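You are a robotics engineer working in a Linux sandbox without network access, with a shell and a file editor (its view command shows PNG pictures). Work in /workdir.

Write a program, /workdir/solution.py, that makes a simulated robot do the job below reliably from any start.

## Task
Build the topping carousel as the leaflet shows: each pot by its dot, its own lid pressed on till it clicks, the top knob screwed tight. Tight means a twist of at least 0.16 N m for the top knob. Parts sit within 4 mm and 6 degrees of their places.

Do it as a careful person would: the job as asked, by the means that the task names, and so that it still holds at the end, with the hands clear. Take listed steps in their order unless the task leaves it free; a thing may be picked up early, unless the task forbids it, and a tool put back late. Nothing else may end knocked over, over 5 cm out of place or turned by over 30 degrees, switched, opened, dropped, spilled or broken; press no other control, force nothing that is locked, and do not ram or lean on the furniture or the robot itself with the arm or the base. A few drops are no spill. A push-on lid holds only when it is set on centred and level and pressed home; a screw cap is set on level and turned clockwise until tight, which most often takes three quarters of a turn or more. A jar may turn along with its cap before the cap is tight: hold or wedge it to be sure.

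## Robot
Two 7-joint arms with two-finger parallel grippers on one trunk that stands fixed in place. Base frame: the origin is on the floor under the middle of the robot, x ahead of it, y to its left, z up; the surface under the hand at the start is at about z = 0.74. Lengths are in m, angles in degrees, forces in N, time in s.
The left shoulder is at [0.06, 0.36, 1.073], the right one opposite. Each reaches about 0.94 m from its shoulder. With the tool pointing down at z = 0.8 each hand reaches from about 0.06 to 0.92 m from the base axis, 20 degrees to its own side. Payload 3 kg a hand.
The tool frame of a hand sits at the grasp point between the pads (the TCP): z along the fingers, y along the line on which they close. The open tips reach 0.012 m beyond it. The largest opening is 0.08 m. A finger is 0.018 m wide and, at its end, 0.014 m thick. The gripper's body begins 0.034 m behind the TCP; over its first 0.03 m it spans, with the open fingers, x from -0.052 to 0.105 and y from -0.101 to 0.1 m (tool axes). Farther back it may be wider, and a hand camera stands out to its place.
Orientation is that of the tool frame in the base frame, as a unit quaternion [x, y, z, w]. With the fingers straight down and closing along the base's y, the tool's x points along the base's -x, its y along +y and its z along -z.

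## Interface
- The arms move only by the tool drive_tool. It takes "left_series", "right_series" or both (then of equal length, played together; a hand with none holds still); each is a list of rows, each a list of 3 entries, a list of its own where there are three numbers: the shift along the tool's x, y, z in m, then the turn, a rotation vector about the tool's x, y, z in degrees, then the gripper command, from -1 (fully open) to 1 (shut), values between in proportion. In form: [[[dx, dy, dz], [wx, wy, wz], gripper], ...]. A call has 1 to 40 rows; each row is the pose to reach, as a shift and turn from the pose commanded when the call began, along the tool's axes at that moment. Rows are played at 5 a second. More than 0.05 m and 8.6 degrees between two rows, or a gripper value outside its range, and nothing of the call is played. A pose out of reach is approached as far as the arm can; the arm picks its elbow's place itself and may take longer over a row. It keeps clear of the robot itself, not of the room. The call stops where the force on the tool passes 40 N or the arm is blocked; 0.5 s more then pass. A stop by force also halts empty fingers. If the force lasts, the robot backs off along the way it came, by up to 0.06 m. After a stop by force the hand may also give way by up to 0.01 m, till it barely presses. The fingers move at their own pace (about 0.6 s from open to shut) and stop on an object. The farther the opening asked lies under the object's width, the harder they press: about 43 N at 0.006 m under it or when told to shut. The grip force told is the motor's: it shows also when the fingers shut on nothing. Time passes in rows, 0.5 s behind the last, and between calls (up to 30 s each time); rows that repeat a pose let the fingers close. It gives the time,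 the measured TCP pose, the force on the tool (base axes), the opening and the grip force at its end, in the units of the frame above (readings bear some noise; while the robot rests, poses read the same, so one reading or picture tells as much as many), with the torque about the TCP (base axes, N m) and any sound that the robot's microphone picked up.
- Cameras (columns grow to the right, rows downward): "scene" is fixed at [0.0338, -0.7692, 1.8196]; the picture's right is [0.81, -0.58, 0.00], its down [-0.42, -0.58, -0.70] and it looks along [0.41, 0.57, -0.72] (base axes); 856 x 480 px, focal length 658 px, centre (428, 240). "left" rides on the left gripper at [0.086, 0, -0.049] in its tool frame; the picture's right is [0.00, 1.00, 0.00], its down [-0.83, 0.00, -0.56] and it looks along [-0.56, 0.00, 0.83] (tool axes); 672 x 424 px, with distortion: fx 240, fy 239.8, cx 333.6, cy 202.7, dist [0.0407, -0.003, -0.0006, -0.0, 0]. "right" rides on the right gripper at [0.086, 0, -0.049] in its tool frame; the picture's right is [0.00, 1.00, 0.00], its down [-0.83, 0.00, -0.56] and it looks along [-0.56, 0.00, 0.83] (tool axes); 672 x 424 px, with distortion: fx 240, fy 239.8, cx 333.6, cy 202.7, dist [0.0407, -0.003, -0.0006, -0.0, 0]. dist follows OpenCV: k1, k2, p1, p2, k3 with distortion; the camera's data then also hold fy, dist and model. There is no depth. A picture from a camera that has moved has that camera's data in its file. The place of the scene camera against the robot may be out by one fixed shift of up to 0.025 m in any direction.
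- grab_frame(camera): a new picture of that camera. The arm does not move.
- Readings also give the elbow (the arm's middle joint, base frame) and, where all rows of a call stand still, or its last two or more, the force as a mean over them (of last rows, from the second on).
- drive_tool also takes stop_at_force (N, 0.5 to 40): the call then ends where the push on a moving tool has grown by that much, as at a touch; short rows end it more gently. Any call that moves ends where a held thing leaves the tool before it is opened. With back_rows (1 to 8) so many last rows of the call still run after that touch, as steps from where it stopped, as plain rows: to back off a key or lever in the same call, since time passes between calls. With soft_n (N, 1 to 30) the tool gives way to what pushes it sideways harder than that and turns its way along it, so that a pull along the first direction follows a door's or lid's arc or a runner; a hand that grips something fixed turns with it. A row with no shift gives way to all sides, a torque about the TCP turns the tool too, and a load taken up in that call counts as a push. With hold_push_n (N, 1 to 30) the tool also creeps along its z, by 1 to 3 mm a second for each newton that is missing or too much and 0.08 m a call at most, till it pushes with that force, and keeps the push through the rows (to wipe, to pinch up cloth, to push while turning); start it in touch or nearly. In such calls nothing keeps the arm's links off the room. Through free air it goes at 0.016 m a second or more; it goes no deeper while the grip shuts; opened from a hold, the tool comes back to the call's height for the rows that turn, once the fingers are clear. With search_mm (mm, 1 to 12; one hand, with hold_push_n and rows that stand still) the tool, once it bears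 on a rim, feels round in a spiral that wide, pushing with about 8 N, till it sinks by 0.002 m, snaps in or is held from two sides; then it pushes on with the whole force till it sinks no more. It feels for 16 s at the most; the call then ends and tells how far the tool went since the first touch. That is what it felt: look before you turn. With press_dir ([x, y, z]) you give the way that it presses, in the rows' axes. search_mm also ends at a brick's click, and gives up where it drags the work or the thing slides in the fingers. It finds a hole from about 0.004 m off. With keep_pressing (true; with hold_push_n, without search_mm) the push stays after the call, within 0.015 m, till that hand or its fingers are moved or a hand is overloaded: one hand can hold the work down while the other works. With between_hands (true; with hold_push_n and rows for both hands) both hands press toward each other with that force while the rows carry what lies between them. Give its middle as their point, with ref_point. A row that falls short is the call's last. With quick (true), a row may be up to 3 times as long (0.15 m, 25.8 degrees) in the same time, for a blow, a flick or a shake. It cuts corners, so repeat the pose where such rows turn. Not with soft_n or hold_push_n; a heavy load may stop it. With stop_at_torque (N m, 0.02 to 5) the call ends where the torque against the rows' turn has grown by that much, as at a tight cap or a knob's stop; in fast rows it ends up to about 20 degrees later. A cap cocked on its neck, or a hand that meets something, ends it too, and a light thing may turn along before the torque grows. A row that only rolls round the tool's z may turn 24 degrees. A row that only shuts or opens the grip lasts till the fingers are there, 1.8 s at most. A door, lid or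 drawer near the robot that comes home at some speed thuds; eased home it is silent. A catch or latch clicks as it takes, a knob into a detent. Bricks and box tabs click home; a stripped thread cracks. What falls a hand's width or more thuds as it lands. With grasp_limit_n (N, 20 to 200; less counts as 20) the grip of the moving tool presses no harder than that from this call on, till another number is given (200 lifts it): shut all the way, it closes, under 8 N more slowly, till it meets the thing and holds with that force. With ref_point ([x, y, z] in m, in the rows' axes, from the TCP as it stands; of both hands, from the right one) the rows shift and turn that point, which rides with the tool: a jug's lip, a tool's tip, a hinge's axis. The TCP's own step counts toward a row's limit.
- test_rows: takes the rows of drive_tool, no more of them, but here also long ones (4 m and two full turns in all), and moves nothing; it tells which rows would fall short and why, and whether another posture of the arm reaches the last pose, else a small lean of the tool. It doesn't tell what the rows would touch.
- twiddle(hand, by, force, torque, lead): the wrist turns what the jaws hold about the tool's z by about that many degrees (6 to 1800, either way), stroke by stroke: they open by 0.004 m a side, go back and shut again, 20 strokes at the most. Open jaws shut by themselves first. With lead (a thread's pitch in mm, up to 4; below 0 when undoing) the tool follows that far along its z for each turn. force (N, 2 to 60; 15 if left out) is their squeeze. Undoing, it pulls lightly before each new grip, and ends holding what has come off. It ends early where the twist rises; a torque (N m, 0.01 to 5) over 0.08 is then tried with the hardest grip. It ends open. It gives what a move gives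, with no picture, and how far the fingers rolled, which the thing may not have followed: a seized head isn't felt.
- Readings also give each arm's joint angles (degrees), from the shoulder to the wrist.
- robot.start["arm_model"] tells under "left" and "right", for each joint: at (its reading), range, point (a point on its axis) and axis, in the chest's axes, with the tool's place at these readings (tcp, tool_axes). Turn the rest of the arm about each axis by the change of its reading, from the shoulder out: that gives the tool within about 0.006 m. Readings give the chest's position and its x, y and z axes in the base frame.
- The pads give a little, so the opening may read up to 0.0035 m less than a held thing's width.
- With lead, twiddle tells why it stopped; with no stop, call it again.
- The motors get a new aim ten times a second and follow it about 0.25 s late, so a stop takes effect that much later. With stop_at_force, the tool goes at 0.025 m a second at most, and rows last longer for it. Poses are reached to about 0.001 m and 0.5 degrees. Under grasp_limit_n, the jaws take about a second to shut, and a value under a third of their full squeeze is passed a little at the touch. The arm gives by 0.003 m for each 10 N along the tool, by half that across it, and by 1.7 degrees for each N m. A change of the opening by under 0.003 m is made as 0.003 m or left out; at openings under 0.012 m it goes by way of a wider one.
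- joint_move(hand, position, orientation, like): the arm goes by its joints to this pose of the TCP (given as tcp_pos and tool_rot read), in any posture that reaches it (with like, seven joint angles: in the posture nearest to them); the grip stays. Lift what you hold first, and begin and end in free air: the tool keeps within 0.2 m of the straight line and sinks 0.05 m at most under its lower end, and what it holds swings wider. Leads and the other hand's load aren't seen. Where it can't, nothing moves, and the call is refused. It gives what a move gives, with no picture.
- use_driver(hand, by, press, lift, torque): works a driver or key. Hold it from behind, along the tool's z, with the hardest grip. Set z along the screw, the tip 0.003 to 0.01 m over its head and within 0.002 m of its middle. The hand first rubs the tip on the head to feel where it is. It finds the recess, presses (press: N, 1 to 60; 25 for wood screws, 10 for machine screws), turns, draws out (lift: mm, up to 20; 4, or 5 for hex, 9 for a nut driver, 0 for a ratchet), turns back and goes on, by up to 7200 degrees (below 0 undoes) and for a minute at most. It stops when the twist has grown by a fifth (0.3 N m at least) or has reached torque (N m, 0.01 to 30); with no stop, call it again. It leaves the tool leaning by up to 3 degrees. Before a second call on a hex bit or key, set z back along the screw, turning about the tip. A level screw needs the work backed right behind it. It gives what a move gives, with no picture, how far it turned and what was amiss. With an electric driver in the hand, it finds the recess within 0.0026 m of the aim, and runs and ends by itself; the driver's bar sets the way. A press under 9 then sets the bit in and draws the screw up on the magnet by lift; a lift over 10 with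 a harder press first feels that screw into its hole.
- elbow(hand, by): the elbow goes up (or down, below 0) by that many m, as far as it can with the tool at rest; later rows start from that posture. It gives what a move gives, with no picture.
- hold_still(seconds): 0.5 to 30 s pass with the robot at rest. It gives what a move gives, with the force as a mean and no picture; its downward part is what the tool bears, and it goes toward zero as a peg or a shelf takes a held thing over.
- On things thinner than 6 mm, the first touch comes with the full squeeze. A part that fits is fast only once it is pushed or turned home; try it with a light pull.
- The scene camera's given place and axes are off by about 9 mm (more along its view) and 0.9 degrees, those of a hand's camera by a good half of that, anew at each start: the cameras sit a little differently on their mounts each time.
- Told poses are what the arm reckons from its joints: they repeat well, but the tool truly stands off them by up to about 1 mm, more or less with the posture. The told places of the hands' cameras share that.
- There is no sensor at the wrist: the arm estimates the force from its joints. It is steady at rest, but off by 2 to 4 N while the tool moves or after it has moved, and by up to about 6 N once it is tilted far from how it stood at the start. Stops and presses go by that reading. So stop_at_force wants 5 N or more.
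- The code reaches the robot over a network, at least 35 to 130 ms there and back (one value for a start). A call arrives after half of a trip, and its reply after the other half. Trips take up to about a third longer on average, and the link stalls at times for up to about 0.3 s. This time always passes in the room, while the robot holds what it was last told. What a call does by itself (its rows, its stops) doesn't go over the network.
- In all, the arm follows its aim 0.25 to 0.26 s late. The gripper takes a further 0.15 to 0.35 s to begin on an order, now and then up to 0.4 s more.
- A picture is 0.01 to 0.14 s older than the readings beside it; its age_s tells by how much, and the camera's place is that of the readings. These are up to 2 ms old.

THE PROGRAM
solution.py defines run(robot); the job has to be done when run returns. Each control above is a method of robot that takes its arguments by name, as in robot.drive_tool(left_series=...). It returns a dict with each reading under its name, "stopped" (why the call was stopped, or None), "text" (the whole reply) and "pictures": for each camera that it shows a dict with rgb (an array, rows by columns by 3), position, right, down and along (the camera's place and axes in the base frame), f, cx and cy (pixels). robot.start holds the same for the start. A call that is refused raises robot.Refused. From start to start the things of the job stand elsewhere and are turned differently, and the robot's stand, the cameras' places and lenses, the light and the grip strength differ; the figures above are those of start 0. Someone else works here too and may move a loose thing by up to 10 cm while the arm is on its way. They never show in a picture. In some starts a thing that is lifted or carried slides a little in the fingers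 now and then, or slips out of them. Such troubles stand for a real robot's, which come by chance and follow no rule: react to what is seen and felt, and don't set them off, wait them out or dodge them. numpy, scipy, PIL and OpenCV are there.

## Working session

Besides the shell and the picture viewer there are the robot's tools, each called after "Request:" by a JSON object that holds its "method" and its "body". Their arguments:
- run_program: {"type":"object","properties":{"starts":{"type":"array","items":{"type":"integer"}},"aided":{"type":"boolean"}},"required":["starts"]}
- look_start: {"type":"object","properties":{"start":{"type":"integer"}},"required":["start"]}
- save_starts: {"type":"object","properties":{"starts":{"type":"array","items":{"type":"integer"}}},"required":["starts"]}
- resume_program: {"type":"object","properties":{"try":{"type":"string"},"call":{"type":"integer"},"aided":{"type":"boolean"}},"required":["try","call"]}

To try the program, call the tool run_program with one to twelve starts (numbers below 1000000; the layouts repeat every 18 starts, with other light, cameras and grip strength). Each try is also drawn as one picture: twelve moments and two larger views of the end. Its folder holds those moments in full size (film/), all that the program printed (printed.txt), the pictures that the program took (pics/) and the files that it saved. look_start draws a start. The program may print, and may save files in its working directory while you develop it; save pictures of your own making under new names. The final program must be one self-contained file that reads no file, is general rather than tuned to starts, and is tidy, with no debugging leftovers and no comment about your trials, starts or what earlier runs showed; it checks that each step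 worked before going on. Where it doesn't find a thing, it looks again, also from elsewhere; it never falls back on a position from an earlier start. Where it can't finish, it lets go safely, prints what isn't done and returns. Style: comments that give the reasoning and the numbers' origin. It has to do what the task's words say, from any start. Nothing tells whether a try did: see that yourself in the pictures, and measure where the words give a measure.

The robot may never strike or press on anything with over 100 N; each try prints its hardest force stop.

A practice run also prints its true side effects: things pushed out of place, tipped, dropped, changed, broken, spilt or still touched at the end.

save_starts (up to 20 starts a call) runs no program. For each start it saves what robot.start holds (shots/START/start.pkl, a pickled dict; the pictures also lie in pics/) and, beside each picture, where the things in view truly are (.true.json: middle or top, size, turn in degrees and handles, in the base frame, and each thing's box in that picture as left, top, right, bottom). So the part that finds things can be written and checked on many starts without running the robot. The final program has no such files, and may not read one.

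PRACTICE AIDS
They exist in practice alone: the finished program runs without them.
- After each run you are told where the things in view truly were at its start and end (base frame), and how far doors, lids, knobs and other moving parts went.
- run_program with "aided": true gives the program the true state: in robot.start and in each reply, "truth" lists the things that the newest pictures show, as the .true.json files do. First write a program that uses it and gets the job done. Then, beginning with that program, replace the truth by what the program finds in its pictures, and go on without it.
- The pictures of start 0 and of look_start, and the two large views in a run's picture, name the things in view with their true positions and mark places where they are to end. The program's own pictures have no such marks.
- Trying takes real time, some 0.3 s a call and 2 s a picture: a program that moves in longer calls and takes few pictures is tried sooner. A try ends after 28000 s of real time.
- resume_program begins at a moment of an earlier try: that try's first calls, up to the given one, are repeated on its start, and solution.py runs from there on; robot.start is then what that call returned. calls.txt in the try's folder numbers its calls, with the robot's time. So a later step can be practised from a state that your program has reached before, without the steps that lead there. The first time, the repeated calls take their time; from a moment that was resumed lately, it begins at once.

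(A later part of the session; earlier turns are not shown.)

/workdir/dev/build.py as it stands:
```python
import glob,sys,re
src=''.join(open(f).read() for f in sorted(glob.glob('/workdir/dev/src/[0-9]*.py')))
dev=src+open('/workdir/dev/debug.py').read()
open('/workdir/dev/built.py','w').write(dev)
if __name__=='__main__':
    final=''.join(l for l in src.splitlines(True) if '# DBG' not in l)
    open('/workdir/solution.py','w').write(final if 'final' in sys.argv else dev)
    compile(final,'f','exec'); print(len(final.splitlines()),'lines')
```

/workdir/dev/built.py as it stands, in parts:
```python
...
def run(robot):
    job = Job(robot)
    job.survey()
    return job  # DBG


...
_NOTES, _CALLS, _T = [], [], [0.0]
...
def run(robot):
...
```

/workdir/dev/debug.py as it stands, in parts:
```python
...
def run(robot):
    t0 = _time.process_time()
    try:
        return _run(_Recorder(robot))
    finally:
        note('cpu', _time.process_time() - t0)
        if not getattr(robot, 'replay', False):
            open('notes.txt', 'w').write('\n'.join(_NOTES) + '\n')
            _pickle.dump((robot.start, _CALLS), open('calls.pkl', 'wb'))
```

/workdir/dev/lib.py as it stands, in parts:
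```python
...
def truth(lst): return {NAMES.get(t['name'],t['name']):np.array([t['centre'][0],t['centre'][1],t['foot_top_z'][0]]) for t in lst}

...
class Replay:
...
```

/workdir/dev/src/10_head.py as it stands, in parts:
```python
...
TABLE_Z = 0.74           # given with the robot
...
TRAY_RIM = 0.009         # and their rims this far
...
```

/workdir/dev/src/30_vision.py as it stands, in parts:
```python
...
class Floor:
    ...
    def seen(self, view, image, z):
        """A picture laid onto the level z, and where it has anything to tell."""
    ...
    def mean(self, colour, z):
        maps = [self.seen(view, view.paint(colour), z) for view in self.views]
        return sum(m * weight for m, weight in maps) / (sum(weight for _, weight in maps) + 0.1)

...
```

Request:
{"method": "run_program", "body": {"starts": [0,1,2,3,4,5]}}

```text
start 0: the program ran to its end; ended at 48 s after 32 calls; force stops 0; side effects: none; picture: runs/012_start0/film.png
truly, at the start (base frame, m): marble foot middle [0.622, 0.129, 0.829], turned 70.0 degrees; bearing ring middle [0.766, 0.548, 0.75], turned -90.0 degrees; turntable middle [0.606, 0.408, 0.764], turned -90.0 degrees; salsa pot middle [0.603, -0.144, 0.765], turned -90.0 degrees; sour cream pot middle [0.747, -0.064, 0.765], turned 23.0 degrees; guacamole pot middle [0.521, -0.062, 0.765], turned -90.0 degrees; cheese dip pot middle [0.685, -0.144, 0.765], turned -90.0 degrees; pickled onion pot middle [0.602, -0.049, 0.765], turned 31.0 degrees; sweet corn pot middle [0.521, -0.144, 0.765], turned -90.0 degrees; spacer column middle [0.406, 0.632, 0.77], turned -39.0 degrees; bottle tier middle [0.773, 0.39, 0.759], turned -90.0 degrees; red sauce bottle middle [0.833, 0.039, 0.785],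 turned -138.0 degrees; green sauce bottle middle [0.934, -0.163, 0.785], turned -77.0 degrees; red lid middle [0.589, -0.446, 0.747], turned -128.0 degrees; white lid middle [0.603, -0.226, 0.751], turned -90.0 degrees; green lid middle [0.738, -0.401, 0.747], turned -67.0 degrees
truly, at the end (base frame, m): marble foot middle [0.622, 0.129, 0.829], turned 70.0 degrees; bearing ring middle [0.766, 0.548, 0.75], turned -90.0 degrees; turntable middle [0.606, 0.408, 0.764], turned -90.0 degrees; salsa pot middle [0.603, -0.144, 0.765], turned -90.0 degrees; sour cream pot middle [0.747, -0.064, 0.765], turned 23.0 degrees; guacamole pot middle [0.521, -0.062, 0.765], turned -90.0 degrees; cheese dip pot middle [0.685, -0.144, 0.765], turned -90.0 degrees; pickled onion pot middle [0.602, -0.049, 0.765], turned 31.0 degrees; sweet corn pot middle [0.521, -0.144, 0.765], turned -90.0 degrees; spacer column middle [0.406, 0.632, 0.77], turned -39.0 degrees; bottle tier middle [0.773, 0.39, 0.759], turned -90.0 degrees; red sauce bottle middle [0.833, 0.039, 0.785], turned -138.0 degrees; green sauce bottle middle [0.934, -0.163, 0.785], turned -77.0 degrees; red lid middle [0.589, -0.446, 0.747], turned -128.0 degrees; white lid middle [0.603, -0.226, 0.751], turned -90.0 degrees; green lid middle [0.738, -0.401, 0.747], turned -67.0 degrees

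start 1: the program ran to its end; ended at 50 s after 32 calls; force stops 0; side effects: none; picture: runs/012_start1/film.png
truly, at the start (base frame, m): marble foot middle [0.68, 0.301, 0.829], turned -93.0 degrees; bearing ring middle [0.658, 0.799, 0.746], turned 100.0 degrees; turntable middle [0.656, 0.558, 0.764], turned -90.0 degrees; salsa pot middle [0.653, 0.006, 0.765], turned -90.0 degrees; sour cream pot middle [0.735, 0.088, 0.765], turned -90.0 degrees; guacamole pot middle [0.571, 0.088, 0.765], turned -90.0 degrees; cheese dip pot middle [0.735, 0.006, 0.765], turned -90.0 degrees; pickled onion pot middle [0.642, 0.089, 0.765], turned -168.0 degrees; sweet corn pot middle [0.571, 0.006, 0.765], turned -90.0 degrees; spacer column middle [0.842, 0.796, 0.77], turned 137.0 degrees; bottle tier middle [0.823, 0.54, 0.759], turned -90.0 degrees; red sauce bottle middle [0.805, 0.065, 0.789], turned 134.0 degrees; green sauce bottle middle [0.618, -0.256, 0.785], turned 40.0 degrees; red lid middle [0.571, -0.158, 0.751], turned -90.0 degrees; white lid middle [0.653, -0.076, 0.751], turned -90.0 degrees; green lid middle [0.794, -0.251, 0.747], turned 154.0 degrees
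truly, at the end (base frame, m): marble foot middle [0.68, 0.301, 0.829], turned -93.0 degrees; bearing ring middle [0.658, 0.799, 0.746], turned 100.0 degrees; turntable middle [0.656, 0.558, 0.764], turned -90.0 degrees; salsa pot middle [0.653, 0.006, 0.765], turned -90.0 degrees; sour cream pot middle [0.735, 0.088, 0.765], turned -90.0 degrees; guacamole pot middle [0.571, 0.088, 0.765], turned -90.0 degrees; cheese dip pot middle [0.735, 0.006, 0.765], turned -90.0 degrees; pickled onion pot middle [0.642, 0.089, 0.765], turned -168.0 degrees; sweet corn pot middle [0.571, 0.006, 0.765], turned -90.0 degrees; spacer column middle [0.842, 0.796, 0.77], turned 137.0 degrees; bottle tier middle [0.823, 0.54, 0.759], turned -90.0 degrees; red sauce bottle middle [0.805, 0.065, 0.789], turned 134.0 degrees; green sauce bottle middle [0.618, -0.256, 0.785], turned 40.0 degrees; red lid middle [0.571, -0.158, 0.751], turned -90.0 degrees; white lid middle [0.653, -0.076, 0.751], turned -90.0 degrees; green lid middle [0.794, -0.251, 0.747], turned 154.0 degrees

start 2: the program ran to its end; ended at 47 s after 32 calls; force stops 0; side effects: none; picture: runs/012_start2/film.png
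truly, at the start (base frame, m): marble foot middle [0.647, 0.12, 0.829], turned -76.0 degrees; bearing ring middle [0.766, 0.661, 0.746], turned 144.0 degrees; turntable middle [0.606, 0.408, 0.764], turned -90.0 degrees; salsa pot middle [0.603, -0.144, 0.765], turned -90.0 degrees; sour cream pot middle [0.685, -0.062, 0.765], turned -90.0 degrees; guacamole pot middle [0.349, -0.012, 0.761], turned 93.0 degrees; cheese dip pot middle [0.685, -0.144, 0.765], turned -90.0 degrees; pickled onion pot middle [0.603, -0.062, 0.765], turned -90.0 degrees; sweet corn pot middle [0.521, -0.144, 0.765], turned -90.0 degrees; spacer column middle [0.33, 0.249, 0.77], turned 54.0 degrees; bottle tier middle [0.773, 0.39, 0.759], turned -90.0 degrees; red sauce bottle middle [0.855, 0.055, 0.785], turned 113.0 degrees; green sauce bottle middle [0.901, -0.033, 0.785], turned -45.0 degrees; red lid middle [0.446, -0.426, 0.747], turned -71.0 degrees; white lid middle [0.603, -0.226, 0.751], turned -90.0 degrees; green lid middle [0.743, -0.314, 0.751], turned -120.0 degrees
truly, at the end (base frame, m): marble foot middle [0.647, 0.12, 0.829], turned -76.0 degrees; bearing ring middle [0.766, 0.661, 0.746], turned 144.0 degrees; turntable middle [0.606, 0.408, 0.764], turned -90.0 degrees; salsa pot middle [0.603, -0.144, 0.765], turned -90.0 degrees; sour cream pot middle [0.685, -0.062, 0.765], turned -90.0 degrees; guacamole pot middle [0.349, -0.012, 0.761], turned 93.0 degrees; cheese dip pot middle [0.685, -0.144, 0.765], turned -90.0 degrees; pickled onion pot middle [0.603, -0.062, 0.765], turned -90.0 degrees; sweet corn pot middle [0.521, -0.144, 0.765], turned -90.0 degrees; spacer column middle [0.33, 0.249, 0.77], turned 54.0 degrees; bottle tier middle [0.773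, 0.39, 0.759], turned -90.0 degrees; red sauce bottle middle [0.855, 0.055, 0.785], turned 113.0 degrees; green sauce bottle middle [0.901, -0.033, 0.785], turned -45.0 degrees; red lid middle [0.446, -0.426, 0.747], turned -71.0 degrees; white lid middle [0.603, -0.226, 0.751], turned -90.0 degrees; green lid middle [0.743, -0.314, 0.751], turned -120.0 degrees

start 3: the program ran to its end; ended at 46 s after 32 calls; force stops 0; side effects: none; picture: runs/012_start3/film.png
truly, at the start (base frame, m): marble foot middle [0.622, 0.141, 0.829], turned -159.0 degrees; bearing ring middle [0.546, 0.661, 0.746], turned -24.0 degrees; turntable middle [0.606, 0.408, 0.764], turned -90.0 degrees; salsa pot middle [0.603, -0.144, 0.765], turned -90.0 degrees; sour cream pot middle [0.685, -0.046, 0.765], turned -27.0 degrees; guacamole pot middle [0.405, -0.107, 0.761], turned 116.0 degrees; cheese dip pot middle [0.685, -0.144, 0.765], turned -90.0 degrees; pickled onion pot middle [0.595, -0.053, 0.765], turned -107.0 degrees; sweet corn pot middle [0.521, -0.144, 0.765], turned -90.0 degrees; spacer column middle [0.397, 0.276, 0.77], turned 85.0 degrees; bottle tier middle [0.773, 0.39, 0.759], turned -90.0 degrees; red sauce bottle middle [0.779, -0.328, 0.789], turned -128.0 degrees; green sauce bottle middle [0.89, 0.042, 0.785], turned -79.0 degrees; red lid middle [0.521, -0.308, 0.751], turned -90.0 degrees; white lid middle [0.603, -0.226, 0.751], turned -90.0 degrees; green lid middle [0.685, -0.308, 0.751], turned -90.0 degrees
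truly, at the end (base frame, m): marble foot middle [0.622, 0.141, 0.829], turned -159.0 degrees; bearing ring middle [0.546, 0.661, 0.746], turned -24.0 degrees; turntable middle [0.606, 0.408, 0.764], turned -90.0 degrees; salsa pot middle [0.603, -0.144, 0.765], turned -90.0 degrees; sour cream pot middle [0.685, -0.046, 0.765], turned -27.0 degrees; guacamole pot middle [0.405, -0.107, 0.761], turned 116.0 degrees; cheese dip pot middle [0.685, -0.144, 0.765], turned -90.0 degrees; pickled onion pot middle [0.595, -0.053, 0.765], turned -107.0 degrees; sweet corn pot middle [0.521, -0.144, 0.765], turned -90.0 degrees; spacer column middle [0.397, 0.276, 0.77], turned 85.0 degrees; bottle tier middle [0.773, 0.39, 0.759], turned -90.0 degrees; red sauce bottle middle [0.779, -0.328, 0.789], turned -128.0 degrees; green sauce bottle middle [0.89, 0.042, 0.785], turned -79.0 degrees; red lid middle [0.521, -0.308, 0.751], turned -90.0 degrees; white lid middle [0.603, -0.226, 0.751], turned -90.0 degrees; green lid middle [0.685, -0.308, 0.751], turned -90.0 degrees

start 4: the program ran to its end; ended at 49 s after 32 calls; force stops 0; side effects: none; picture: runs/012_start4/film.png
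truly, at the start (base frame, m): marble foot middle [0.632, -0.001, 0.829], turned -91.0 degrees; bearing ring middle [0.571, 0.583, 0.746], turned -179.0 degrees; turntable middle [0.594, 0.288, 0.764], turned -87.0 degrees; salsa pot middle [0.603, -0.244, 0.765], turned -90.0 degrees; sour cream pot middle [0.71, -0.168, 0.765], turned -86.0 degrees; guacamole pot middle [0.521, -0.162, 0.765], turned -90.0 degrees; cheese dip pot middle [0.685, -0.244, 0.765], turned -90.0 degrees; pickled onion pot middle [0.603, -0.162, 0.765], turned -90.0 degrees; sweet corn pot middle [0.438, -0.185, 0.761], turned -77.0 degrees; spacer column middle [0.707, 0.597, 0.77], turned -87.0 degrees; bottle tier middle [0.762, 0.279, 0.759], turned -87.0 degrees; red sauce bottle middle [0.926, -0.226, 0.785], turned 46.0 degrees; green sauce bottle middle [0.916, -0.147, 0.785], turned 89.0 degrees; red lid middle [0.539, -0.514, 0.747], turned -56.0 degrees; white lid middle [0.603, -0.326, 0.751], turned -90.0 degrees; green lid middle [0.658, -0.507, 0.747], turned 161.0 degrees
truly, at the end (base frame, m): marble foot middle [0.548, 0.026, 0.829], turned -81.0 degrees; bearing ring middle [0.571, 0.583, 0.746], turned -179.0 degrees; turntable middle [0.594, 0.288, 0.764], turned -87.0 degrees; salsa pot middle [0.603, -0.244, 0.765], turned -90.0 degrees; sour cream pot middle [0.71, -0.168, 0.765], turned -86.0 degrees; guacamole pot middle [0.521, -0.162, 0.765], turned -90.0 degrees; cheese dip pot middle [0.685, -0.244, 0.765], turned -90.0 degrees; pickled onion pot middle [0.603, -0.162, 0.765], turned -90.0 degrees; sweet corn pot middle [0.438, -0.185, 0.761], turned -77.0 degrees; spacer column middle [0.707, 0.597, 0.77], turned -87.0 degrees; bottle tier middle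 [0.762, 0.279, 0.759], turned -87.0 degrees; red sauce bottle middle [0.926, -0.226, 0.785], turned 46.0 degrees; green sauce bottle middle [0.916, -0.147, 0.785], turned 89.0 degrees; red lid middle [0.539, -0.514, 0.747], turned -56.0 degrees; white lid middle [0.603, -0.326, 0.751], turned -90.0 degrees; green lid middle [0.658, -0.507, 0.747], turned 161.0 degrees

start 5: the program ran to its end; ended at 48 s after 32 calls; force stops 0; side effects: none; picture: runs/012_start5/film.png
truly, at the start (base frame, m): marble foot middle [0.613, 0.324, 0.829], turned 160.0 degrees; bearing ring middle [0.715, 0.874, 0.746], turned 90.0 degrees; turntable middle [0.606, 0.608, 0.764], turned -90.0 degrees; salsa pot middle [0.603, 0.056, 0.765], turned -90.0 degrees; sour cream pot middle [0.704, 0.128, 0.765], turned 105.0 degrees; guacamole pot middle [0.411, 0.139, 0.761], turned -154.0 degrees; cheese dip pot middle [0.685, 0.056, 0.765], turned -90.0 degrees; pickled onion pot middle [0.59, 0.153, 0.765], turned -67.0 degrees; sweet corn pot middle [0.521, 0.056, 0.765], turned -90.0 degrees; spacer column middle [0.536, 0.847, 0.77], turned -41.0 degrees; bottle tier middle [0.773, 0.59, 0.759], turned -90.0 degrees; red sauce bottle middle [0.78, 0.228, 0.785], turned 65.0 degrees; green sauce bottle middle [0.867, 0.039, 0.785], turned 170.0 degrees; red lid middle [0.554, -0.224, 0.747], turned -92.0 degrees; white lid middle [0.603, -0.026, 0.751], turned -90.0 degrees; green lid middle [0.685, -0.108, 0.751], turned -90.0 degrees
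truly, at the end (base frame, m): marble foot middle [0.613, 0.324, 0.829], turned 160.0 degrees; bearing ring middle [0.715, 0.874, 0.746], turned 90.0 degrees; turntable middle [0.606, 0.608, 0.764], turned -90.0 degrees; salsa pot middle [0.603, 0.056, 0.765], turned -90.0 degrees; sour cream pot middle [0.704, 0.128, 0.765], turned 105.0 degrees; guacamole pot middle [0.411, 0.139, 0.761], turned -154.0 degrees; cheese dip pot middle [0.685, 0.056, 0.765], turned -90.0 degrees; pickled onion pot middle [0.59, 0.153, 0.765], turned -67.0 degrees; sweet corn pot middle [0.521, 0.056, 0.765], turned -90.0 degrees; spacer column middle [0.536, 0.847, 0.77], turned -41.0 degrees; bottle tier middle [0.773, 0.59, 0.759], turned -90.0 degrees; red sauce bottle middle [0.78, 0.228, 0.785], turned 65.0 degrees; green sauce bottle middle [0.867, 0.039, 0.785], turned 170.0 degrees; red lid middle [0.554, -0.224, 0.747], turned -92.0 degrees; white lid middle [0.603, -0.026, 0.751], turned -90.0 degrees; green lid middle [0.685, -0.108, 0.751], turned -90.0 degrees
```

```bash
cd /workdir && cat runs/012_start0/notes.txt | grep -v trial | cut -c1-220; for i in 1 2 3 4 5; do grep -E "seat|room|leaflet|dots|cpu" runs/012_start$i/notes.txt | cut -c1-250; done
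```

```text
cat: runs/012_start0/notes.txt: No such file or directory
grep: runs/012_start1/notes.txt: No such file or directory
grep: runs/012_start2/notes.txt: No such file or directory
grep: runs/012_start3/notes.txt: No such file or directory
grep: runs/012_start4/notes.txt: No such file or directory
grep: runs/012_start5/notes.txt: No such file or directory
```

View /workdir/runs/012_start4/film.png

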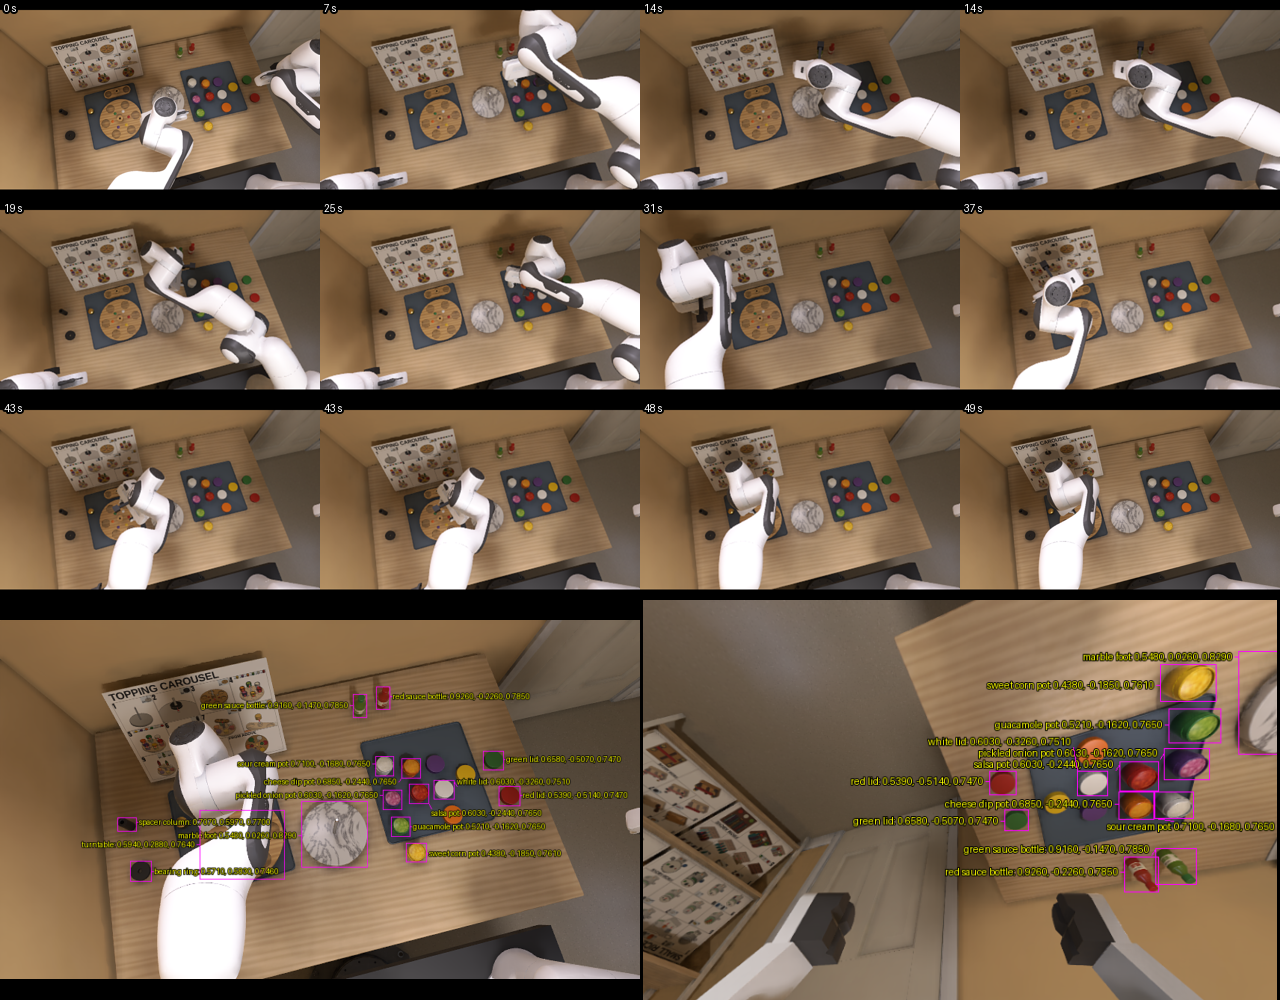

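```bash
cd /workdir && ls -R runs/012_start0 | head -60; cat runs/012_start0/calls.txt | head -50; cat runs/012_start0/printed.txt
```

```text
runs/012_start0:
calls.txt
film
film.png
pics
printed.txt
solution.py

runs/012_start0/film:
00_0s.png
01_6s.png
02_12s.png
03_12s.png
04_18s.png
05_23s.png
06_29s.png
07_35s.png
08_41s.png
09_41s.png
10_48s.png
11_48s.png

runs/012_start0/pics:
000_left.json
000_left.png
000_right.json
000_right.png
000_scene.json
000_scene.png
006_right.json
006_right.png
008_right.json
008_right.png
011_right.json
011_right.png
013_right.json
013_right.png
016_right.json
016_right.png
018_right.json
018_right.png
021_right.json
021_right.png
025_left.json
025_left.png
027_left.json
027_left.png
030_left.json
030_left.png
032_left.json
032_left.png
035_left.json
035_left.png
037_left.json
037_left.png
040_left.json
040_left.png
1 0.8 s drive_tool
2 1.8 s drive_tool
3 4.0 s drive_tool
4 5.8 s drive_tool
5 5.8 s grab_frame
6 9.2 s drive_tool
7 9.3 s grab_frame
8 12.3 s drive_tool
9 12.4 s grab_frame
10 14.7 s drive_tool
11 14.8 s grab_frame
12 17.6 s drive_tool
13 17.6 s grab_frame
14 20.2 s drive_tool
15 20.3 s grab_frame
16 22.9 s drive_tool
17 23.0 s grab_frame
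18 26.9 s drive_tool
19 28.9 s drive_tool
20 29.0 s grab_frame
21 32.4 s drive_tool
22 32.4 s grab_frame
23 35.4 s drive_tool
24 35.5 s grab_frame
25 38.2 s drive_tool
26 38.3 s grab_frame
27 41.1 s drive_tool
28 41.1 s grab_frame
29 44.5 s drive_tool
30 44.6 s grab_frame
31 48.0 s drive_tool
32 48.0 s grab_frame
```

```bash
cd /workdir && sed -i "s/if not getattr(robot, 'replay', False):/if type(robot).__name__ != 'Replay':/" dev/debug.py && python3 dev/build.py
```

```text
1013 lines
```

Request:
{"method": "run_program", "body": {"starts": [4,6,7,8]}}

```text
start 4: the program ran to its end; ended at 49 s after 32 calls; force stops 0; side effects: none; picture: runs/013_start4/film.png
truly, at the start (base frame, m): marble foot middle [0.632, -0.001, 0.829], turned -91.0 degrees; bearing ring middle [0.571, 0.583, 0.746], turned -179.0 degrees; turntable middle [0.594, 0.288, 0.764], turned -87.0 degrees; salsa pot middle [0.603, -0.244, 0.765], turned -90.0 degrees; sour cream pot middle [0.71, -0.168, 0.765], turned -86.0 degrees; guacamole pot middle [0.521, -0.162, 0.765], turned -90.0 degrees; cheese dip pot middle [0.685, -0.244, 0.765], turned -90.0 degrees; pickled onion pot middle [0.603, -0.162, 0.765], turned -90.0 degrees; sweet corn pot middle [0.438, -0.185, 0.761], turned -77.0 degrees; spacer column middle [0.707, 0.597, 0.77], turned -87.0 degrees; bottle tier middle [0.762, 0.279, 0.759], turned -87.0 degrees; red sauce bottle middle [0.926, -0.226, 0.785], turned 46.0 degrees; green sauce bottle middle [0.916, -0.147, 0.785], turned 89.0 degrees; red lid middle [0.539, -0.514, 0.747], turned -56.0 degrees; white lid middle [0.603, -0.326, 0.751], turned -90.0 degrees; green lid middle [0.658, -0.507, 0.747], turned 161.0 degrees
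truly, at the end (base frame, m): marble foot middle [0.632, -0.001, 0.829], turned -91.0 degrees; bearing ring middle [0.571, 0.583, 0.746], turned -179.0 degrees; turntable middle [0.594, 0.288, 0.764], turned -87.0 degrees; salsa pot middle [0.603, -0.244, 0.765], turned -90.0 degrees; sour cream pot middle [0.71, -0.168, 0.765], turned -86.0 degrees; guacamole pot middle [0.521, -0.162, 0.765], turned -90.0 degrees; cheese dip pot middle [0.685, -0.244, 0.765], turned -90.0 degrees; pickled onion pot middle [0.603, -0.162, 0.765], turned -90.0 degrees; sweet corn pot middle [0.438, -0.185, 0.761], turned -77.0 degrees; spacer column middle [0.707, 0.597, 0.77], turned -87.0 degrees; bottle tier middle [0.762, 0.279, 0.759], turned -87.0 degrees; red sauce bottle middle [0.926, -0.226, 0.785], turned 46.0 degrees; green sauce bottle middle [0.916, -0.147, 0.785], turned 89.0 degrees; red lid middle [0.539, -0.514, 0.747], turned -56.0 degrees; white lid middle [0.603, -0.326, 0.751], turned -90.0 degrees; green lid middle [0.658, -0.507, 0.747], turned 161.0 degrees

start 6: the program ran to its end; ended at 48 s after 32 calls; force stops 0; side effects: none; picture: runs/013_start6/film.png
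truly, at the start (base frame, m): marble foot middle [0.668, 0.275, 0.829], turned 17.0 degrees; bearing ring middle [0.814, 0.694, 0.75], turned -92.0 degrees; turntable middle [0.649, 0.56, 0.764], turned -92.0 degrees; salsa pot middle [0.653, 0.006, 0.765], turned -90.0 degrees; sour cream pot middle [0.778, 0.1, 0.765], turned 150.0 degrees; guacamole pot middle [0.571, 0.088, 0.765], turned -90.0 degrees; cheese dip pot middle [0.735, 0.006, 0.765], turned -90.0 degrees; pickled onion pot middle [0.653, 0.088, 0.765], turned -90.0 degrees; sweet corn pot middle [0.571, 0.006, 0.765], turned -90.0 degrees; spacer column middle [0.605, 0.83, 0.77], turned -86.0 degrees; bottle tier middle [0.815, 0.536, 0.759], turned -92.0 degrees; red sauce bottle middle [0.631, -0.139, 0.789], turned -178.0 degrees; green sauce bottle middle [0.871, 0.212, 0.785], turned -59.0 degrees; red lid middle [0.571, -0.158, 0.751], turned -90.0 degrees; white lid middle [0.653, -0.076, 0.751], turned -90.0 degrees; green lid middle [0.814, -0.161, 0.751], turned 98.0 degrees
truly, at the end (base frame, m): marble foot middle [0.668, 0.275, 0.829], turned 17.0 degrees; bearing ring middle [0.814, 0.694, 0.75], turned -92.0 degrees; turntable middle [0.649, 0.56, 0.764], turned -92.0 degrees; salsa pot middle [0.653, 0.006, 0.765], turned -90.0 degrees; sour cream pot middle [0.778, 0.1, 0.765], turned 150.0 degrees; guacamole pot middle [0.571, 0.088, 0.765], turned -90.0 degrees; cheese dip pot middle [0.735, 0.006, 0.765], turned -90.0 degrees; pickled onion pot middle [0.653, 0.088, 0.765], turned -90.0 degrees; sweet corn pot middle [0.571, 0.006, 0.765], turned -90.0 degrees; spacer column middle [0.605, 0.83, 0.77], turned -86.0 degrees; bottle tier middle [0.815, 0.536, 0.759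], turned -92.0 degrees; red sauce bottle middle [0.631, -0.139, 0.789], turned -178.0 degrees; green sauce bottle middle [0.871, 0.212, 0.785], turned -59.0 degrees; red lid middle [0.571, -0.158, 0.751], turned -90.0 degrees; white lid middle [0.653, -0.076, 0.751], turned -90.0 degrees; green lid middle [0.814, -0.161, 0.751], turned 98.0 degrees

start 7: the program ran to its end; ended at 49 s after 32 calls; force stops 0; side effects: none; picture: runs/013_start7/film.png
truly, at the start (base frame, m): marble foot middle [0.599, 0.333, 0.829], turned 15.0 degrees; bearing ring middle [0.563, 0.881, 0.746], turned -6.0 degrees; turntable middle [0.606, 0.608, 0.764], turned -90.0 degrees; salsa pot middle [0.597, 0.061, 0.765], turned -91.0 degrees; sour cream pot middle [0.68, 0.142, 0.765], turned -91.0 degrees; guacamole pot middle [0.5, 0.155, 0.765], turned -76.0 degrees; cheese dip pot middle [0.679, 0.06, 0.765], turned -91.0 degrees; pickled onion pot middle [0.598, 0.143, 0.765], turned -91.0 degrees; sweet corn pot middle [0.515, 0.062, 0.765], turned -91.0 degrees; spacer column middle [0.369, 0.796, 0.77], turned -62.0 degrees; bottle tier middle [0.773, 0.59, 0.759], turned -90.0 degrees; red sauce bottle middle [0.776, 0.121, 0.789], turned 117.0 degrees; green sauce bottle middle [0.776, 0.229, 0.785], turned 135.0 degrees; red lid middle [0.513, -0.102, 0.751], turned -91.0 degrees; white lid middle [0.596, -0.021, 0.751], turned -91.0 degrees; green lid middle [0.763, -0.186, 0.747], turned 154.0 degrees
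truly, at the end (base frame, m): marble foot middle [0.599, 0.333, 0.829], turned 15.0 degrees; bearing ring middle [0.563, 0.881, 0.746], turned -6.0 degrees; turntable middle [0.606, 0.608, 0.764], turned -90.0 degrees; salsa pot middle [0.597, 0.061, 0.765], turned -91.0 degrees; sour cream pot middle [0.68, 0.142, 0.765], turned -91.0 degrees; guacamole pot middle [0.5, 0.155, 0.765], turned -76.0 degrees; cheese dip pot middle [0.679, 0.06, 0.765], turned -91.0 degrees; pickled onion pot middle [0.598, 0.143, 0.765], turned -91.0 degrees; sweet corn pot middle [0.515, 0.062, 0.765], turned -91.0 degrees; spacer column middle [0.369, 0.796, 0.77], turned -62.0 degrees; bottle tier middle [0.773, 0.59, 0.759], turned -90.0 degrees; red sauce bottle middle [0.776, 0.121, 0.789], turned 117.0 degrees; green sauce bottle middle [0.776, 0.229, 0.785], turned 135.0 degrees; red lid middle [0.513, -0.102, 0.751], turned -91.0 degrees; white lid middle [0.596, -0.021, 0.751], turned -91.0 degrees; green lid middle [0.763, -0.186, 0.747], turned 154.0 degrees

start 8: the program ran to its end; ended at 47 s after 32 calls; force stops 0; side effects: none; picture: runs/013_start8/film.png
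truly, at the start (base frame, m): marble foot middle [0.682, 0.302, 0.829], turned -89.0 degrees; bearing ring middle [0.644, 0.838, 0.746], turned -174.0 degrees; turntable middle [0.656, 0.558, 0.764], turned -90.0 degrees; salsa pot middle [0.653, 0.006, 0.765], turned -90.0 degrees; sour cream pot middle [0.746, 0.103, 0.765], turned -143.0 degrees; guacamole pot middle [0.408, 0.163, 0.761], turned 165.0 degrees; cheese dip pot middle [0.735, 0.006, 0.765], turned -90.0 degrees; pickled onion pot middle [0.653, 0.088, 0.765], turned -90.0 degrees; sweet corn pot middle [0.571, 0.006, 0.765], turned -90.0 degrees; spacer column middle [0.468, 0.695, 0.77], turned -168.0 degrees; bottle tier middle [0.823, 0.54, 0.759], turned -90.0 degrees; red sauce bottle middle [0.53, 0.275, 0.785], turned -27.0 degrees; green sauce bottle middle [0.913, 0.203, 0.785], turned 117.0 degrees; red lid middle [0.59, -0.297, 0.747], turned -50.0 degrees; white lid middle [0.653, -0.076, 0.751], turned -90.0 degrees; green lid middle [0.735, -0.158, 0.751], turned -90.0 degrees
truly, at the end (base frame, m): marble foot middle [0.682, 0.302, 0.829], turned -89.0 degrees; bearing ring middle [0.644, 0.838, 0.746], turned -174.0 degrees; turntable middle [0.656, 0.558, 0.764], turned -90.0 degrees; salsa pot middle [0.653, 0.006, 0.765], turned -90.0 degrees; sour cream pot middle [0.746, 0.103, 0.765], turned -143.0 degrees; guacamole pot middle [0.408, 0.163, 0.761], turned 165.0 degrees; cheese dip pot middle [0.735, 0.006, 0.765], turned -90.0 degrees; pickled onion pot middle [0.653, 0.088, 0.765], turned -90.0 degrees; sweet corn pot middle [0.571, 0.006, 0.765], turned -90.0 degrees; spacer column middle [0.468, 0.695, 0.77], turned -168.0 degrees; bottle tier middle [0.823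, 0.54, 0.759], turned -90.0 degrees; red sauce bottle middle [0.53, 0.275, 0.785], turned -27.0 degrees; green sauce bottle middle [0.913, 0.203, 0.785], turned 117.0 degrees; red lid middle [0.59, -0.297, 0.747], turned -50.0 degrees; white lid middle [0.653, -0.076, 0.751], turned -90.0 degrees; green lid middle [0.735, -0.158, 0.751], turned -90.0 degrees
```

```bash
cd /workdir && cat runs/013_start4/notes.txt | grep -v trial | cut -c1-200; for i in 6 7 8; do grep -E "seat|room|leaflet|dots|cpu" runs/013_start$i/notes.txt | cut -c1-250; done; cat dev/t4.py
```

```text
  1    1.3     mv l goal [ 0.4803  0.0726  1.1     0.1146 -0.1146] err [-0.8  0.1  0.8] F [-2.1 -0.3 -0.2] w 0.0801 j [ 30  -8   4 123   1  65  34]  left joints allow a turn about the tool's z of: [24
  2    2.1     mv r goal [ 0.5342 -0.4335  1.1     0.      0.    ] err [-0.1  0.  -0.1] F [-1.  -0.2 -1.6] w 0.0801 j [ -9 -13   0 129   0  64  -9]  right joints allow a turn about the tool's z of: [1
  3    4.9     mv l goal [0.33 0.47 1.15 0.   0.  ] err [-0.4 -0.3 -0.3] F [-1.2  0.8  0. ] w 0.0801 j [ 10 -55 -23 149 -18  84  -2]  left joints allow a turn about the tool's z of: [250.0, -200.0]
  4    7.1     mv r goal [  0.5744  -0.13     1.1672   0.     -28.    ] err [-0.3  0.7 -0.3] F [-1.4 -1.  -0.8] w 0.0801 j [  8  20  16  76   6 110  25]  right joints allow a turn about the tool's z o
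  6   10.7     mv r goal [  0.6251  -0.1216   1.1401  85.     -25.    ] err [ 0.2 -0.1 -0. ] F [-1.6 -1.  -0.1] w 0.0801 j [ 10  20  24  82 -28  96 -50]  right joints allow a turn about the tool's z o
  8   13.8     mv r goal [  0.6716  -0.0324   1.1153 160.     -30.    ] err [-0.1  0.   0.1] F [ 0.4 -0.7  0. ] w 0.0801 j [   5   18   31   98  -41   56 -105]  right joints allow a turn about the too
  9   13.8 found foot [ 0.6404 -0.0056  0.7413] -3.003e-16 0.427
 10   16.2     mv r goal [  0.6604  -0.212    0.9941 130.      -5.    ] err [ 0.1 -0.7 -0.3] F [-0.1  0.2  0.1] w 0.0801 j [ -13   18   30  110  -16   54 -105]  right joints allow a turn about the too
 12   19.1     mv r goal [  0.6511  -0.1021   0.9697  70.     -38.    ] err [-0.1 -0.2 -0.1] F [-2.1  1.6 -0.6] w 0.0801 j [ 20  44  16  69 -32 101 -31]  right joints allow a turn about the tool's z o
 14   21.8     mv r goal [ 0.5128 -0.1412  0.9768 30.      5.    ] err [-0.6 -0.7  1.2] F [-0.1 -1.4 -0.5] w 0.0801 j [  5  -3  21 138   2  40  -6]  right joints allow a turn about the tool's z of: [1
 16   24.5     mv r goal [  0.6114  -0.167    0.9776 -25.     -20.    ] err [-0.1 -0.3  0.1] F [-1.5 -0.3 -0.7] w 0.0801 j [  2  21  15 103   8  72  38]  right joints allow a turn about the tool's z o
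 17   24.5 seat right [ 0.6021 -4.9143  7.109 ] [ 0.51    0.4931 -0.5105] (np.float64(0.7608798841276363), np.float64(0.9858145314118086))
 18   28.3     mv r goal [  0.33  -0.55   1.15 -20.     0.  ] err [0.1 0.  0.9] F [1.1 0.  0.5] w 0.0801 j [-21 -43 -11 145  -8  78  -7]  right joints allow a turn about the tool's z of: [200.0, -260.
 19   30.4     mv l goal [  0.5729   0.3997   1.166   -0.     -28.    ] err [-0.1 -0.5 -0.1] F [-1.7  0.7 -0.1] w 0.0801 j [ 18  12 -25  88   2 109  -7]  left joints allow a turn about the tool's z of
 21   34.0     mv l goal [  0.6247   0.393    1.1389 -85.     -25.    ] err [ 0.4 -0.4  0.4] F [-1.1  0.4  0.9] w 0.0801 j [ 20   3 -16 106 -25  77 -74]  left joints allow a turn about the tool's z of
 23   37.1     mv l goal [   0.673     0.3032    1.1142 -160.      -30.    ] err [-0.1  0.1  0.3] F [-0.4  1.2  0. ] w 0.0801 j [  21   -1  -14  122  -25   34 -136]  left joints allow a turn about the
 24   37.1 dots [ 0.  11.   0.   0.   0.1  0. ]
 24   37.1 found turntable [0.5974 0.293  0.7396] 92.78 0.4738
 25   39.9     mv l goal [   0.6795    0.3287    0.9907 -130.       -5.    ] err [-0.  -0.  -0.4] F [-0.1 -0.4  1.6] w 0.0801 j [  21   16  -18  111    1   50 -127]  left joints allow a turn about the
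 27   42.8     mv l goal [  0.5791   0.226    0.9671 -70.     -38.    ] err [ 0.1 -0.3  0.1] F [-0.1  1.5 -1.6] w 0.0801 j [ 43  21 -22 108 -20  79 -40]  left joints allow a turn about the tool's z of
 29   45.6     mv l goal [  0.5681   0.4061   0.9732 -30.       5.    ] err [ 0.3  0.7 -0.1] F [-0.1  0.1 -0.5] w 0.0801 j [ 26   0 -32 136   4  40 -39]  left joints allow a turn about the tool's z of
 31   48.4     mv l goal [  0.6093   0.2432   0.9745  25.     -20.    ] err [-0.2 -0.7 -0.1] F [-2.1  0.8  0.6] w 0.0801 j [ 34  20 -29 107  20  74  22]  left joints allow a turn about the tool's z of
 32   48.4 seat left [1.888  2.3376 1.7518] [-0.3681  0.0863  0.0451] (np.float64(0.8459818601217811), np.float64(0.928620162075513))
 32   48.4 dots [60.   0.   0.   0.   0.1  0. ]
 32   48.4 leaflet 0.836 0.098 0.526
 32   48.4 room -0.614 0.678 0.9964 [[[0.4620000123977661, 0.4620000123977661], [0.47699999809265137, 0.15600000321865082], [0.8009999990463257, 0.1720000058412552], [0.7860000133514404, 0.47799998521
 32   48.4 found white lid [ 0.603  -0.3258  0.7431] 7.111e-17 0.876
 32   48.4 found orange lid [ 0.5211 -0.326   0.7433] 1.798e-16 0.8528
 32   48.4 found yellow lid [ 0.6335 -0.4061  0.743 ] -1.571e-16 0.8445
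 32   48.4 found tier [0.7621 0.2795 0.7433] 92.81 0.7958
 32   48.4 found orange pot [ 0.6848 -0.2436  0.7435] 3.421e-17 0.7589
 32   48.4 found red pot [ 0.6028 -0.2437  0.7437] 1.578e-16 0.7366
 32   48.4 found white pot [ 0.7097 -0.1675  0.7434] 3.998e-16 0.7097
 32   48.4 found ring [0.5722 0.5846 0.7386] 7.306e-16 0.7062
 32   48.4 found spacer [0.7083 0.5981 0.7393] 6.081e-16 0.6924
 32   48.4 found green lid [ 0.6591 -0.5069  0.7396] -2.426e-17 0.6872
 32   48.4 found red lid [ 0.5396 -0.5145  0.7393] -4.16e-16 0.675
 32   48.4 found purple lid [ 0.6851 -0.3257  0.7432] -2.263e-16 0.6358
 32   48.4 found green pot [ 0.5212 -0.1619  0.7435] 5.931e-16 0.6357
 32   48.4 found purple pot [ 0.6029 -0.1618  0.7434] 3.648e-16 0.6161
 32   48.4 found yellow pot [ 0.4377 -0.185   0.7388] 2.488e-17 0.6144
 32   48.4 found knob [0.68   0.4476 0.7434] -1.673e-17 0.5992
 32   48.4 found red bottle [ 0.9269 -0.226   0.7393] 4.571e-17 0.4707
 32   48.4 found green bottle [ 0.916  -0.1463  0.7405] -7.336e-17 0.4409
 32   48.4 seat left [1.8975 2.5071 1.6891] [-0.3417  0.0846  0.0282]
 32   48.4 seat right [ 0.8833 -4.7126  5.2497] [ 0.5906  0.4272 -0.4267]
 32   48.4 cpu 7.765
 17   23.2 seat right [ 2.6448 -1.8267  9.1916] [-0.4157 -0.2678  0.093 ] (np.float64(0.7077948582224785), np.float64(0.97751586550758))
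 24   36.6 dots [ 0.  16.4  0.   0.   0.   0. ]
 32   48.1 seat left [-1.0113 -1.107   4.5255] [0.132  0.2837 0.384 ] (np.float64(0.8756764496074487), np.float64(0.9917161554815024))
 32   48.1 dots [49.8  0.   0.   0.   0.   0. ]
 32   48.1 leaflet 0.884 0.63 0.77
 32   48.1 room -0.366 0.926 1.0444 [[[0.5320000052452087, -0.1899999976158142], [0.8519999980926514, -0.1899999976158142], [0.8519999980926514, 0.12600000202655792], [0.5320000052452087, 0.12600000202655792]], [[0.527999997138977, 0.7419999837875366
 32   48.1 seat left [-0.9727 -1.0404  4.5058] [0.1461 0.2781 0.3955]
 32   48.1 seat right [ 2.7063 -1.5938  8.3733] [-0.3624 -0.2834  0.0763]
 32   48.1 cpu 8.156
 17   23.2 seat right [ 1.8402  5.8355 -3.6217] [ 0.2258 -0.4375 -0.0013] (np.float64(0.7546230808805675), np.float64(0.9623485122408185))
 24   36.7 dots [ 0.  10.8  0.   0.   1.1  0. ]
 32   48.8 seat left [ 1.5212 -2.728  -5.1485] [0.1334 0.2623 0.0678] (np.float64(0.8652625901791452), np.float64(0.9728581676744434))
 32   48.8 dots [47.2  0.   0.   0.   0.   0. ]
 32   48.8 leaflet 0.84 0.622 0.782
 32   48.8 room -0.322 0.966 1.0004 [[[0.2280000001192093, -0.5299999713897705], [0.42399999499320984, -0.5299999713897705], [0.42399999499320984, -0.32199999690055847], [0.2280000001192093, -0.32199999690055847]], [[0.47600001096725464, -0.142000004
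 32   48.8 seat left [ 1.612  -2.7356 -5.0698] [0.1352 0.2513 0.0761]
 32   48.8 seat right [ 1.6051  6.1378 -4.0963] [ 0.2704 -0.4114 -0.0042]
 32   48.8 cpu 8.246
 17   22.3 seat right [  5.9772   4.6999 -11.6722] [ 0.2266 -0.334  -0.0809] (np.float64(0.7520406428337166), np.float64(0.9580418839413896))
 24   35.2 dots [ 0.  11.7  0.   0.   0.1  0. ]
 32   46.8 seat left [ 0.3489  3.814  -0.8856] [-0.426   0.0947  0.1053] (np.float64(0.8617890539969079), np.float64(0.9907612950128961))
 32   46.8 dots [51.9  0.   0.1  0.5  0.   0. ]
 32   46.8 leaflet 0.892 0.286 0.718
 32   46.8 room -0.366 0.926 1.0524 [[[0.24899999797344208, -0.48500001430511475], [0.3269999921321869, -0.6100000143051147], [0.5899999737739563, -0.4440000057220459], [0.5120000243186951, -0.3199999928474426]], [[0.5320000052452087, -0.194000005722
 32   46.8 seat left [ 0.3714  3.7664 -0.7803] [-0.4269  0.0932  0.1087]
 32   46.8 seat right [  5.9836   5.6528 -13.4853] [ 0.307  -0.333  -0.1575]
 32   46.8 cpu 7.688
from lib import *
d=pickle.load(open('../shots/0/start.pkl','rb'))
C=Chain(d['arm_model']['left'],np.array(d['chest position']))
P=np.array([[0.6213,0.129,0.96,-130,-40],[0.6047,0.4074,0.7765,-115,-40],[0.842,0.796,0.795,29,45],[0.842,0.796,0.795,-150,-40],[0.842,0.796,0.795,29,0],[0.85,0.36,0.76,0,0],[0.405,0.63,0.785,-90,-40]])
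t0=time.time(); print(C.solve(P[:,:3],P[:,3],tool_rotation(P[:,3],P[:,4]))[0],time.time()-t0)
P=np.tile(P,(50,1)); t0=time.time(); C.solve(P[:,:3],P[:,3],tool_rotation(P[:,3],P[:,4])); print(time.time()-t0)
from mini import down
print(abs(tool_rotation(-130,-40)-down(-130,-40)).max(), C.sense, Chain(d['arm_model']['right'],np.array(d['chest position'])).sense, {k:len(v) for k,v in SKINS.items()})
```

```bash
cd /workdir/dev && cat > t5.py <<'E'
from lib import *
import io,contextlib
out=[]
for d in sys.argv[1:]:
    R=Replay(d); built._NOTES.clear(); job=built.run(R); T=job.table; f=T.floor
    n=int(d.split('start')[1])%18
    tr={}
    for j in glob.glob(f'/workdir/shots/{n}/**/*.true.json',recursive=True):
        L=json.load(open(j)); tr.update(truth(L if isinstance(L,list) else L['things']))
    print(d,[t.name for t in T.things if t.pos is None],{k:((T[k].pos-v)*1000).round(1).tolist() for k,v in tr.items() if T[k].pos is not None and np.linalg.norm(T[k].pos-v)>0.002})
    laid=[f.seen(v,v.image*v.camera.gain.astype(np.float32),TABLE_Z) for v in f.views]
    rgb=sum(i*w[...,None] for i,w in laid)/(sum(w for _,w in laid)+1e-3)[...,None]
    m=np.dstack([f.mean('white',TABLE_Z),f.mean('slate',TABLE_Z+TRAY_RIM),T.bare*0.5+T.open_top*0.2])*255
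    im=np.hstack([rgb,m]).clip(0,255).astype(np.uint8)[::-1,::-1,::-1]
    out.append(im)
cv2.imwrite('m.png',cv2.resize(np.vstack(out),None,fx=1.3,fy=1.3))
E
python3 t5.py ../runs/013_start{4,6,7,8}
```

```text
../runs/013_start4 [] {'ring': [1.2, 1.8, -1.6], 'purple pot': [-0.2, 0.1, -4.1], 'green lid': [0.8, -1.7, -0.8]}
../runs/013_start6 [] {'red bottle': [-0.7, 2.0, 0.5], 'green lid': [-0.2, 1.6, -1.2]}
../runs/013_start7 [] {'foot': [-0.7, -0.6, -2.4], 'ring': [0.5, -1.7, -0.9], 'white pot': [-0.3, -0.7, -1.9], 'purple pot': [-0.2, -0.6, -2.1], 'yellow pot': [-0.6, -0.4, -1.9], 'red lid': [-0.8, -0.9, -2.2], 'white lid': [-0.6, -0.7, -2.3], 'green lid': [0.4, 0.0, -2.7]}
../runs/013_start8 [] {'foot': [0.4, 0.2, -2.8], 'red pot': [0.3, 0.3, -2.5], 'white pot': [0.5, 0.8, -2.4], 'orange pot': [0.4, 0.3, -2.6], 'purple pot': [0.3, 0.3, -2.4], 'yellow pot': [0.3, 0.1, -2.8], 'green bottle': [1.8, 0.2, -1.9], 'red lid': [0.7, 0.1, -2.7], 'white lid': [0.4, -0.1, -2.9], 'green lid': [0.2, 0.0, -2.5]}
```

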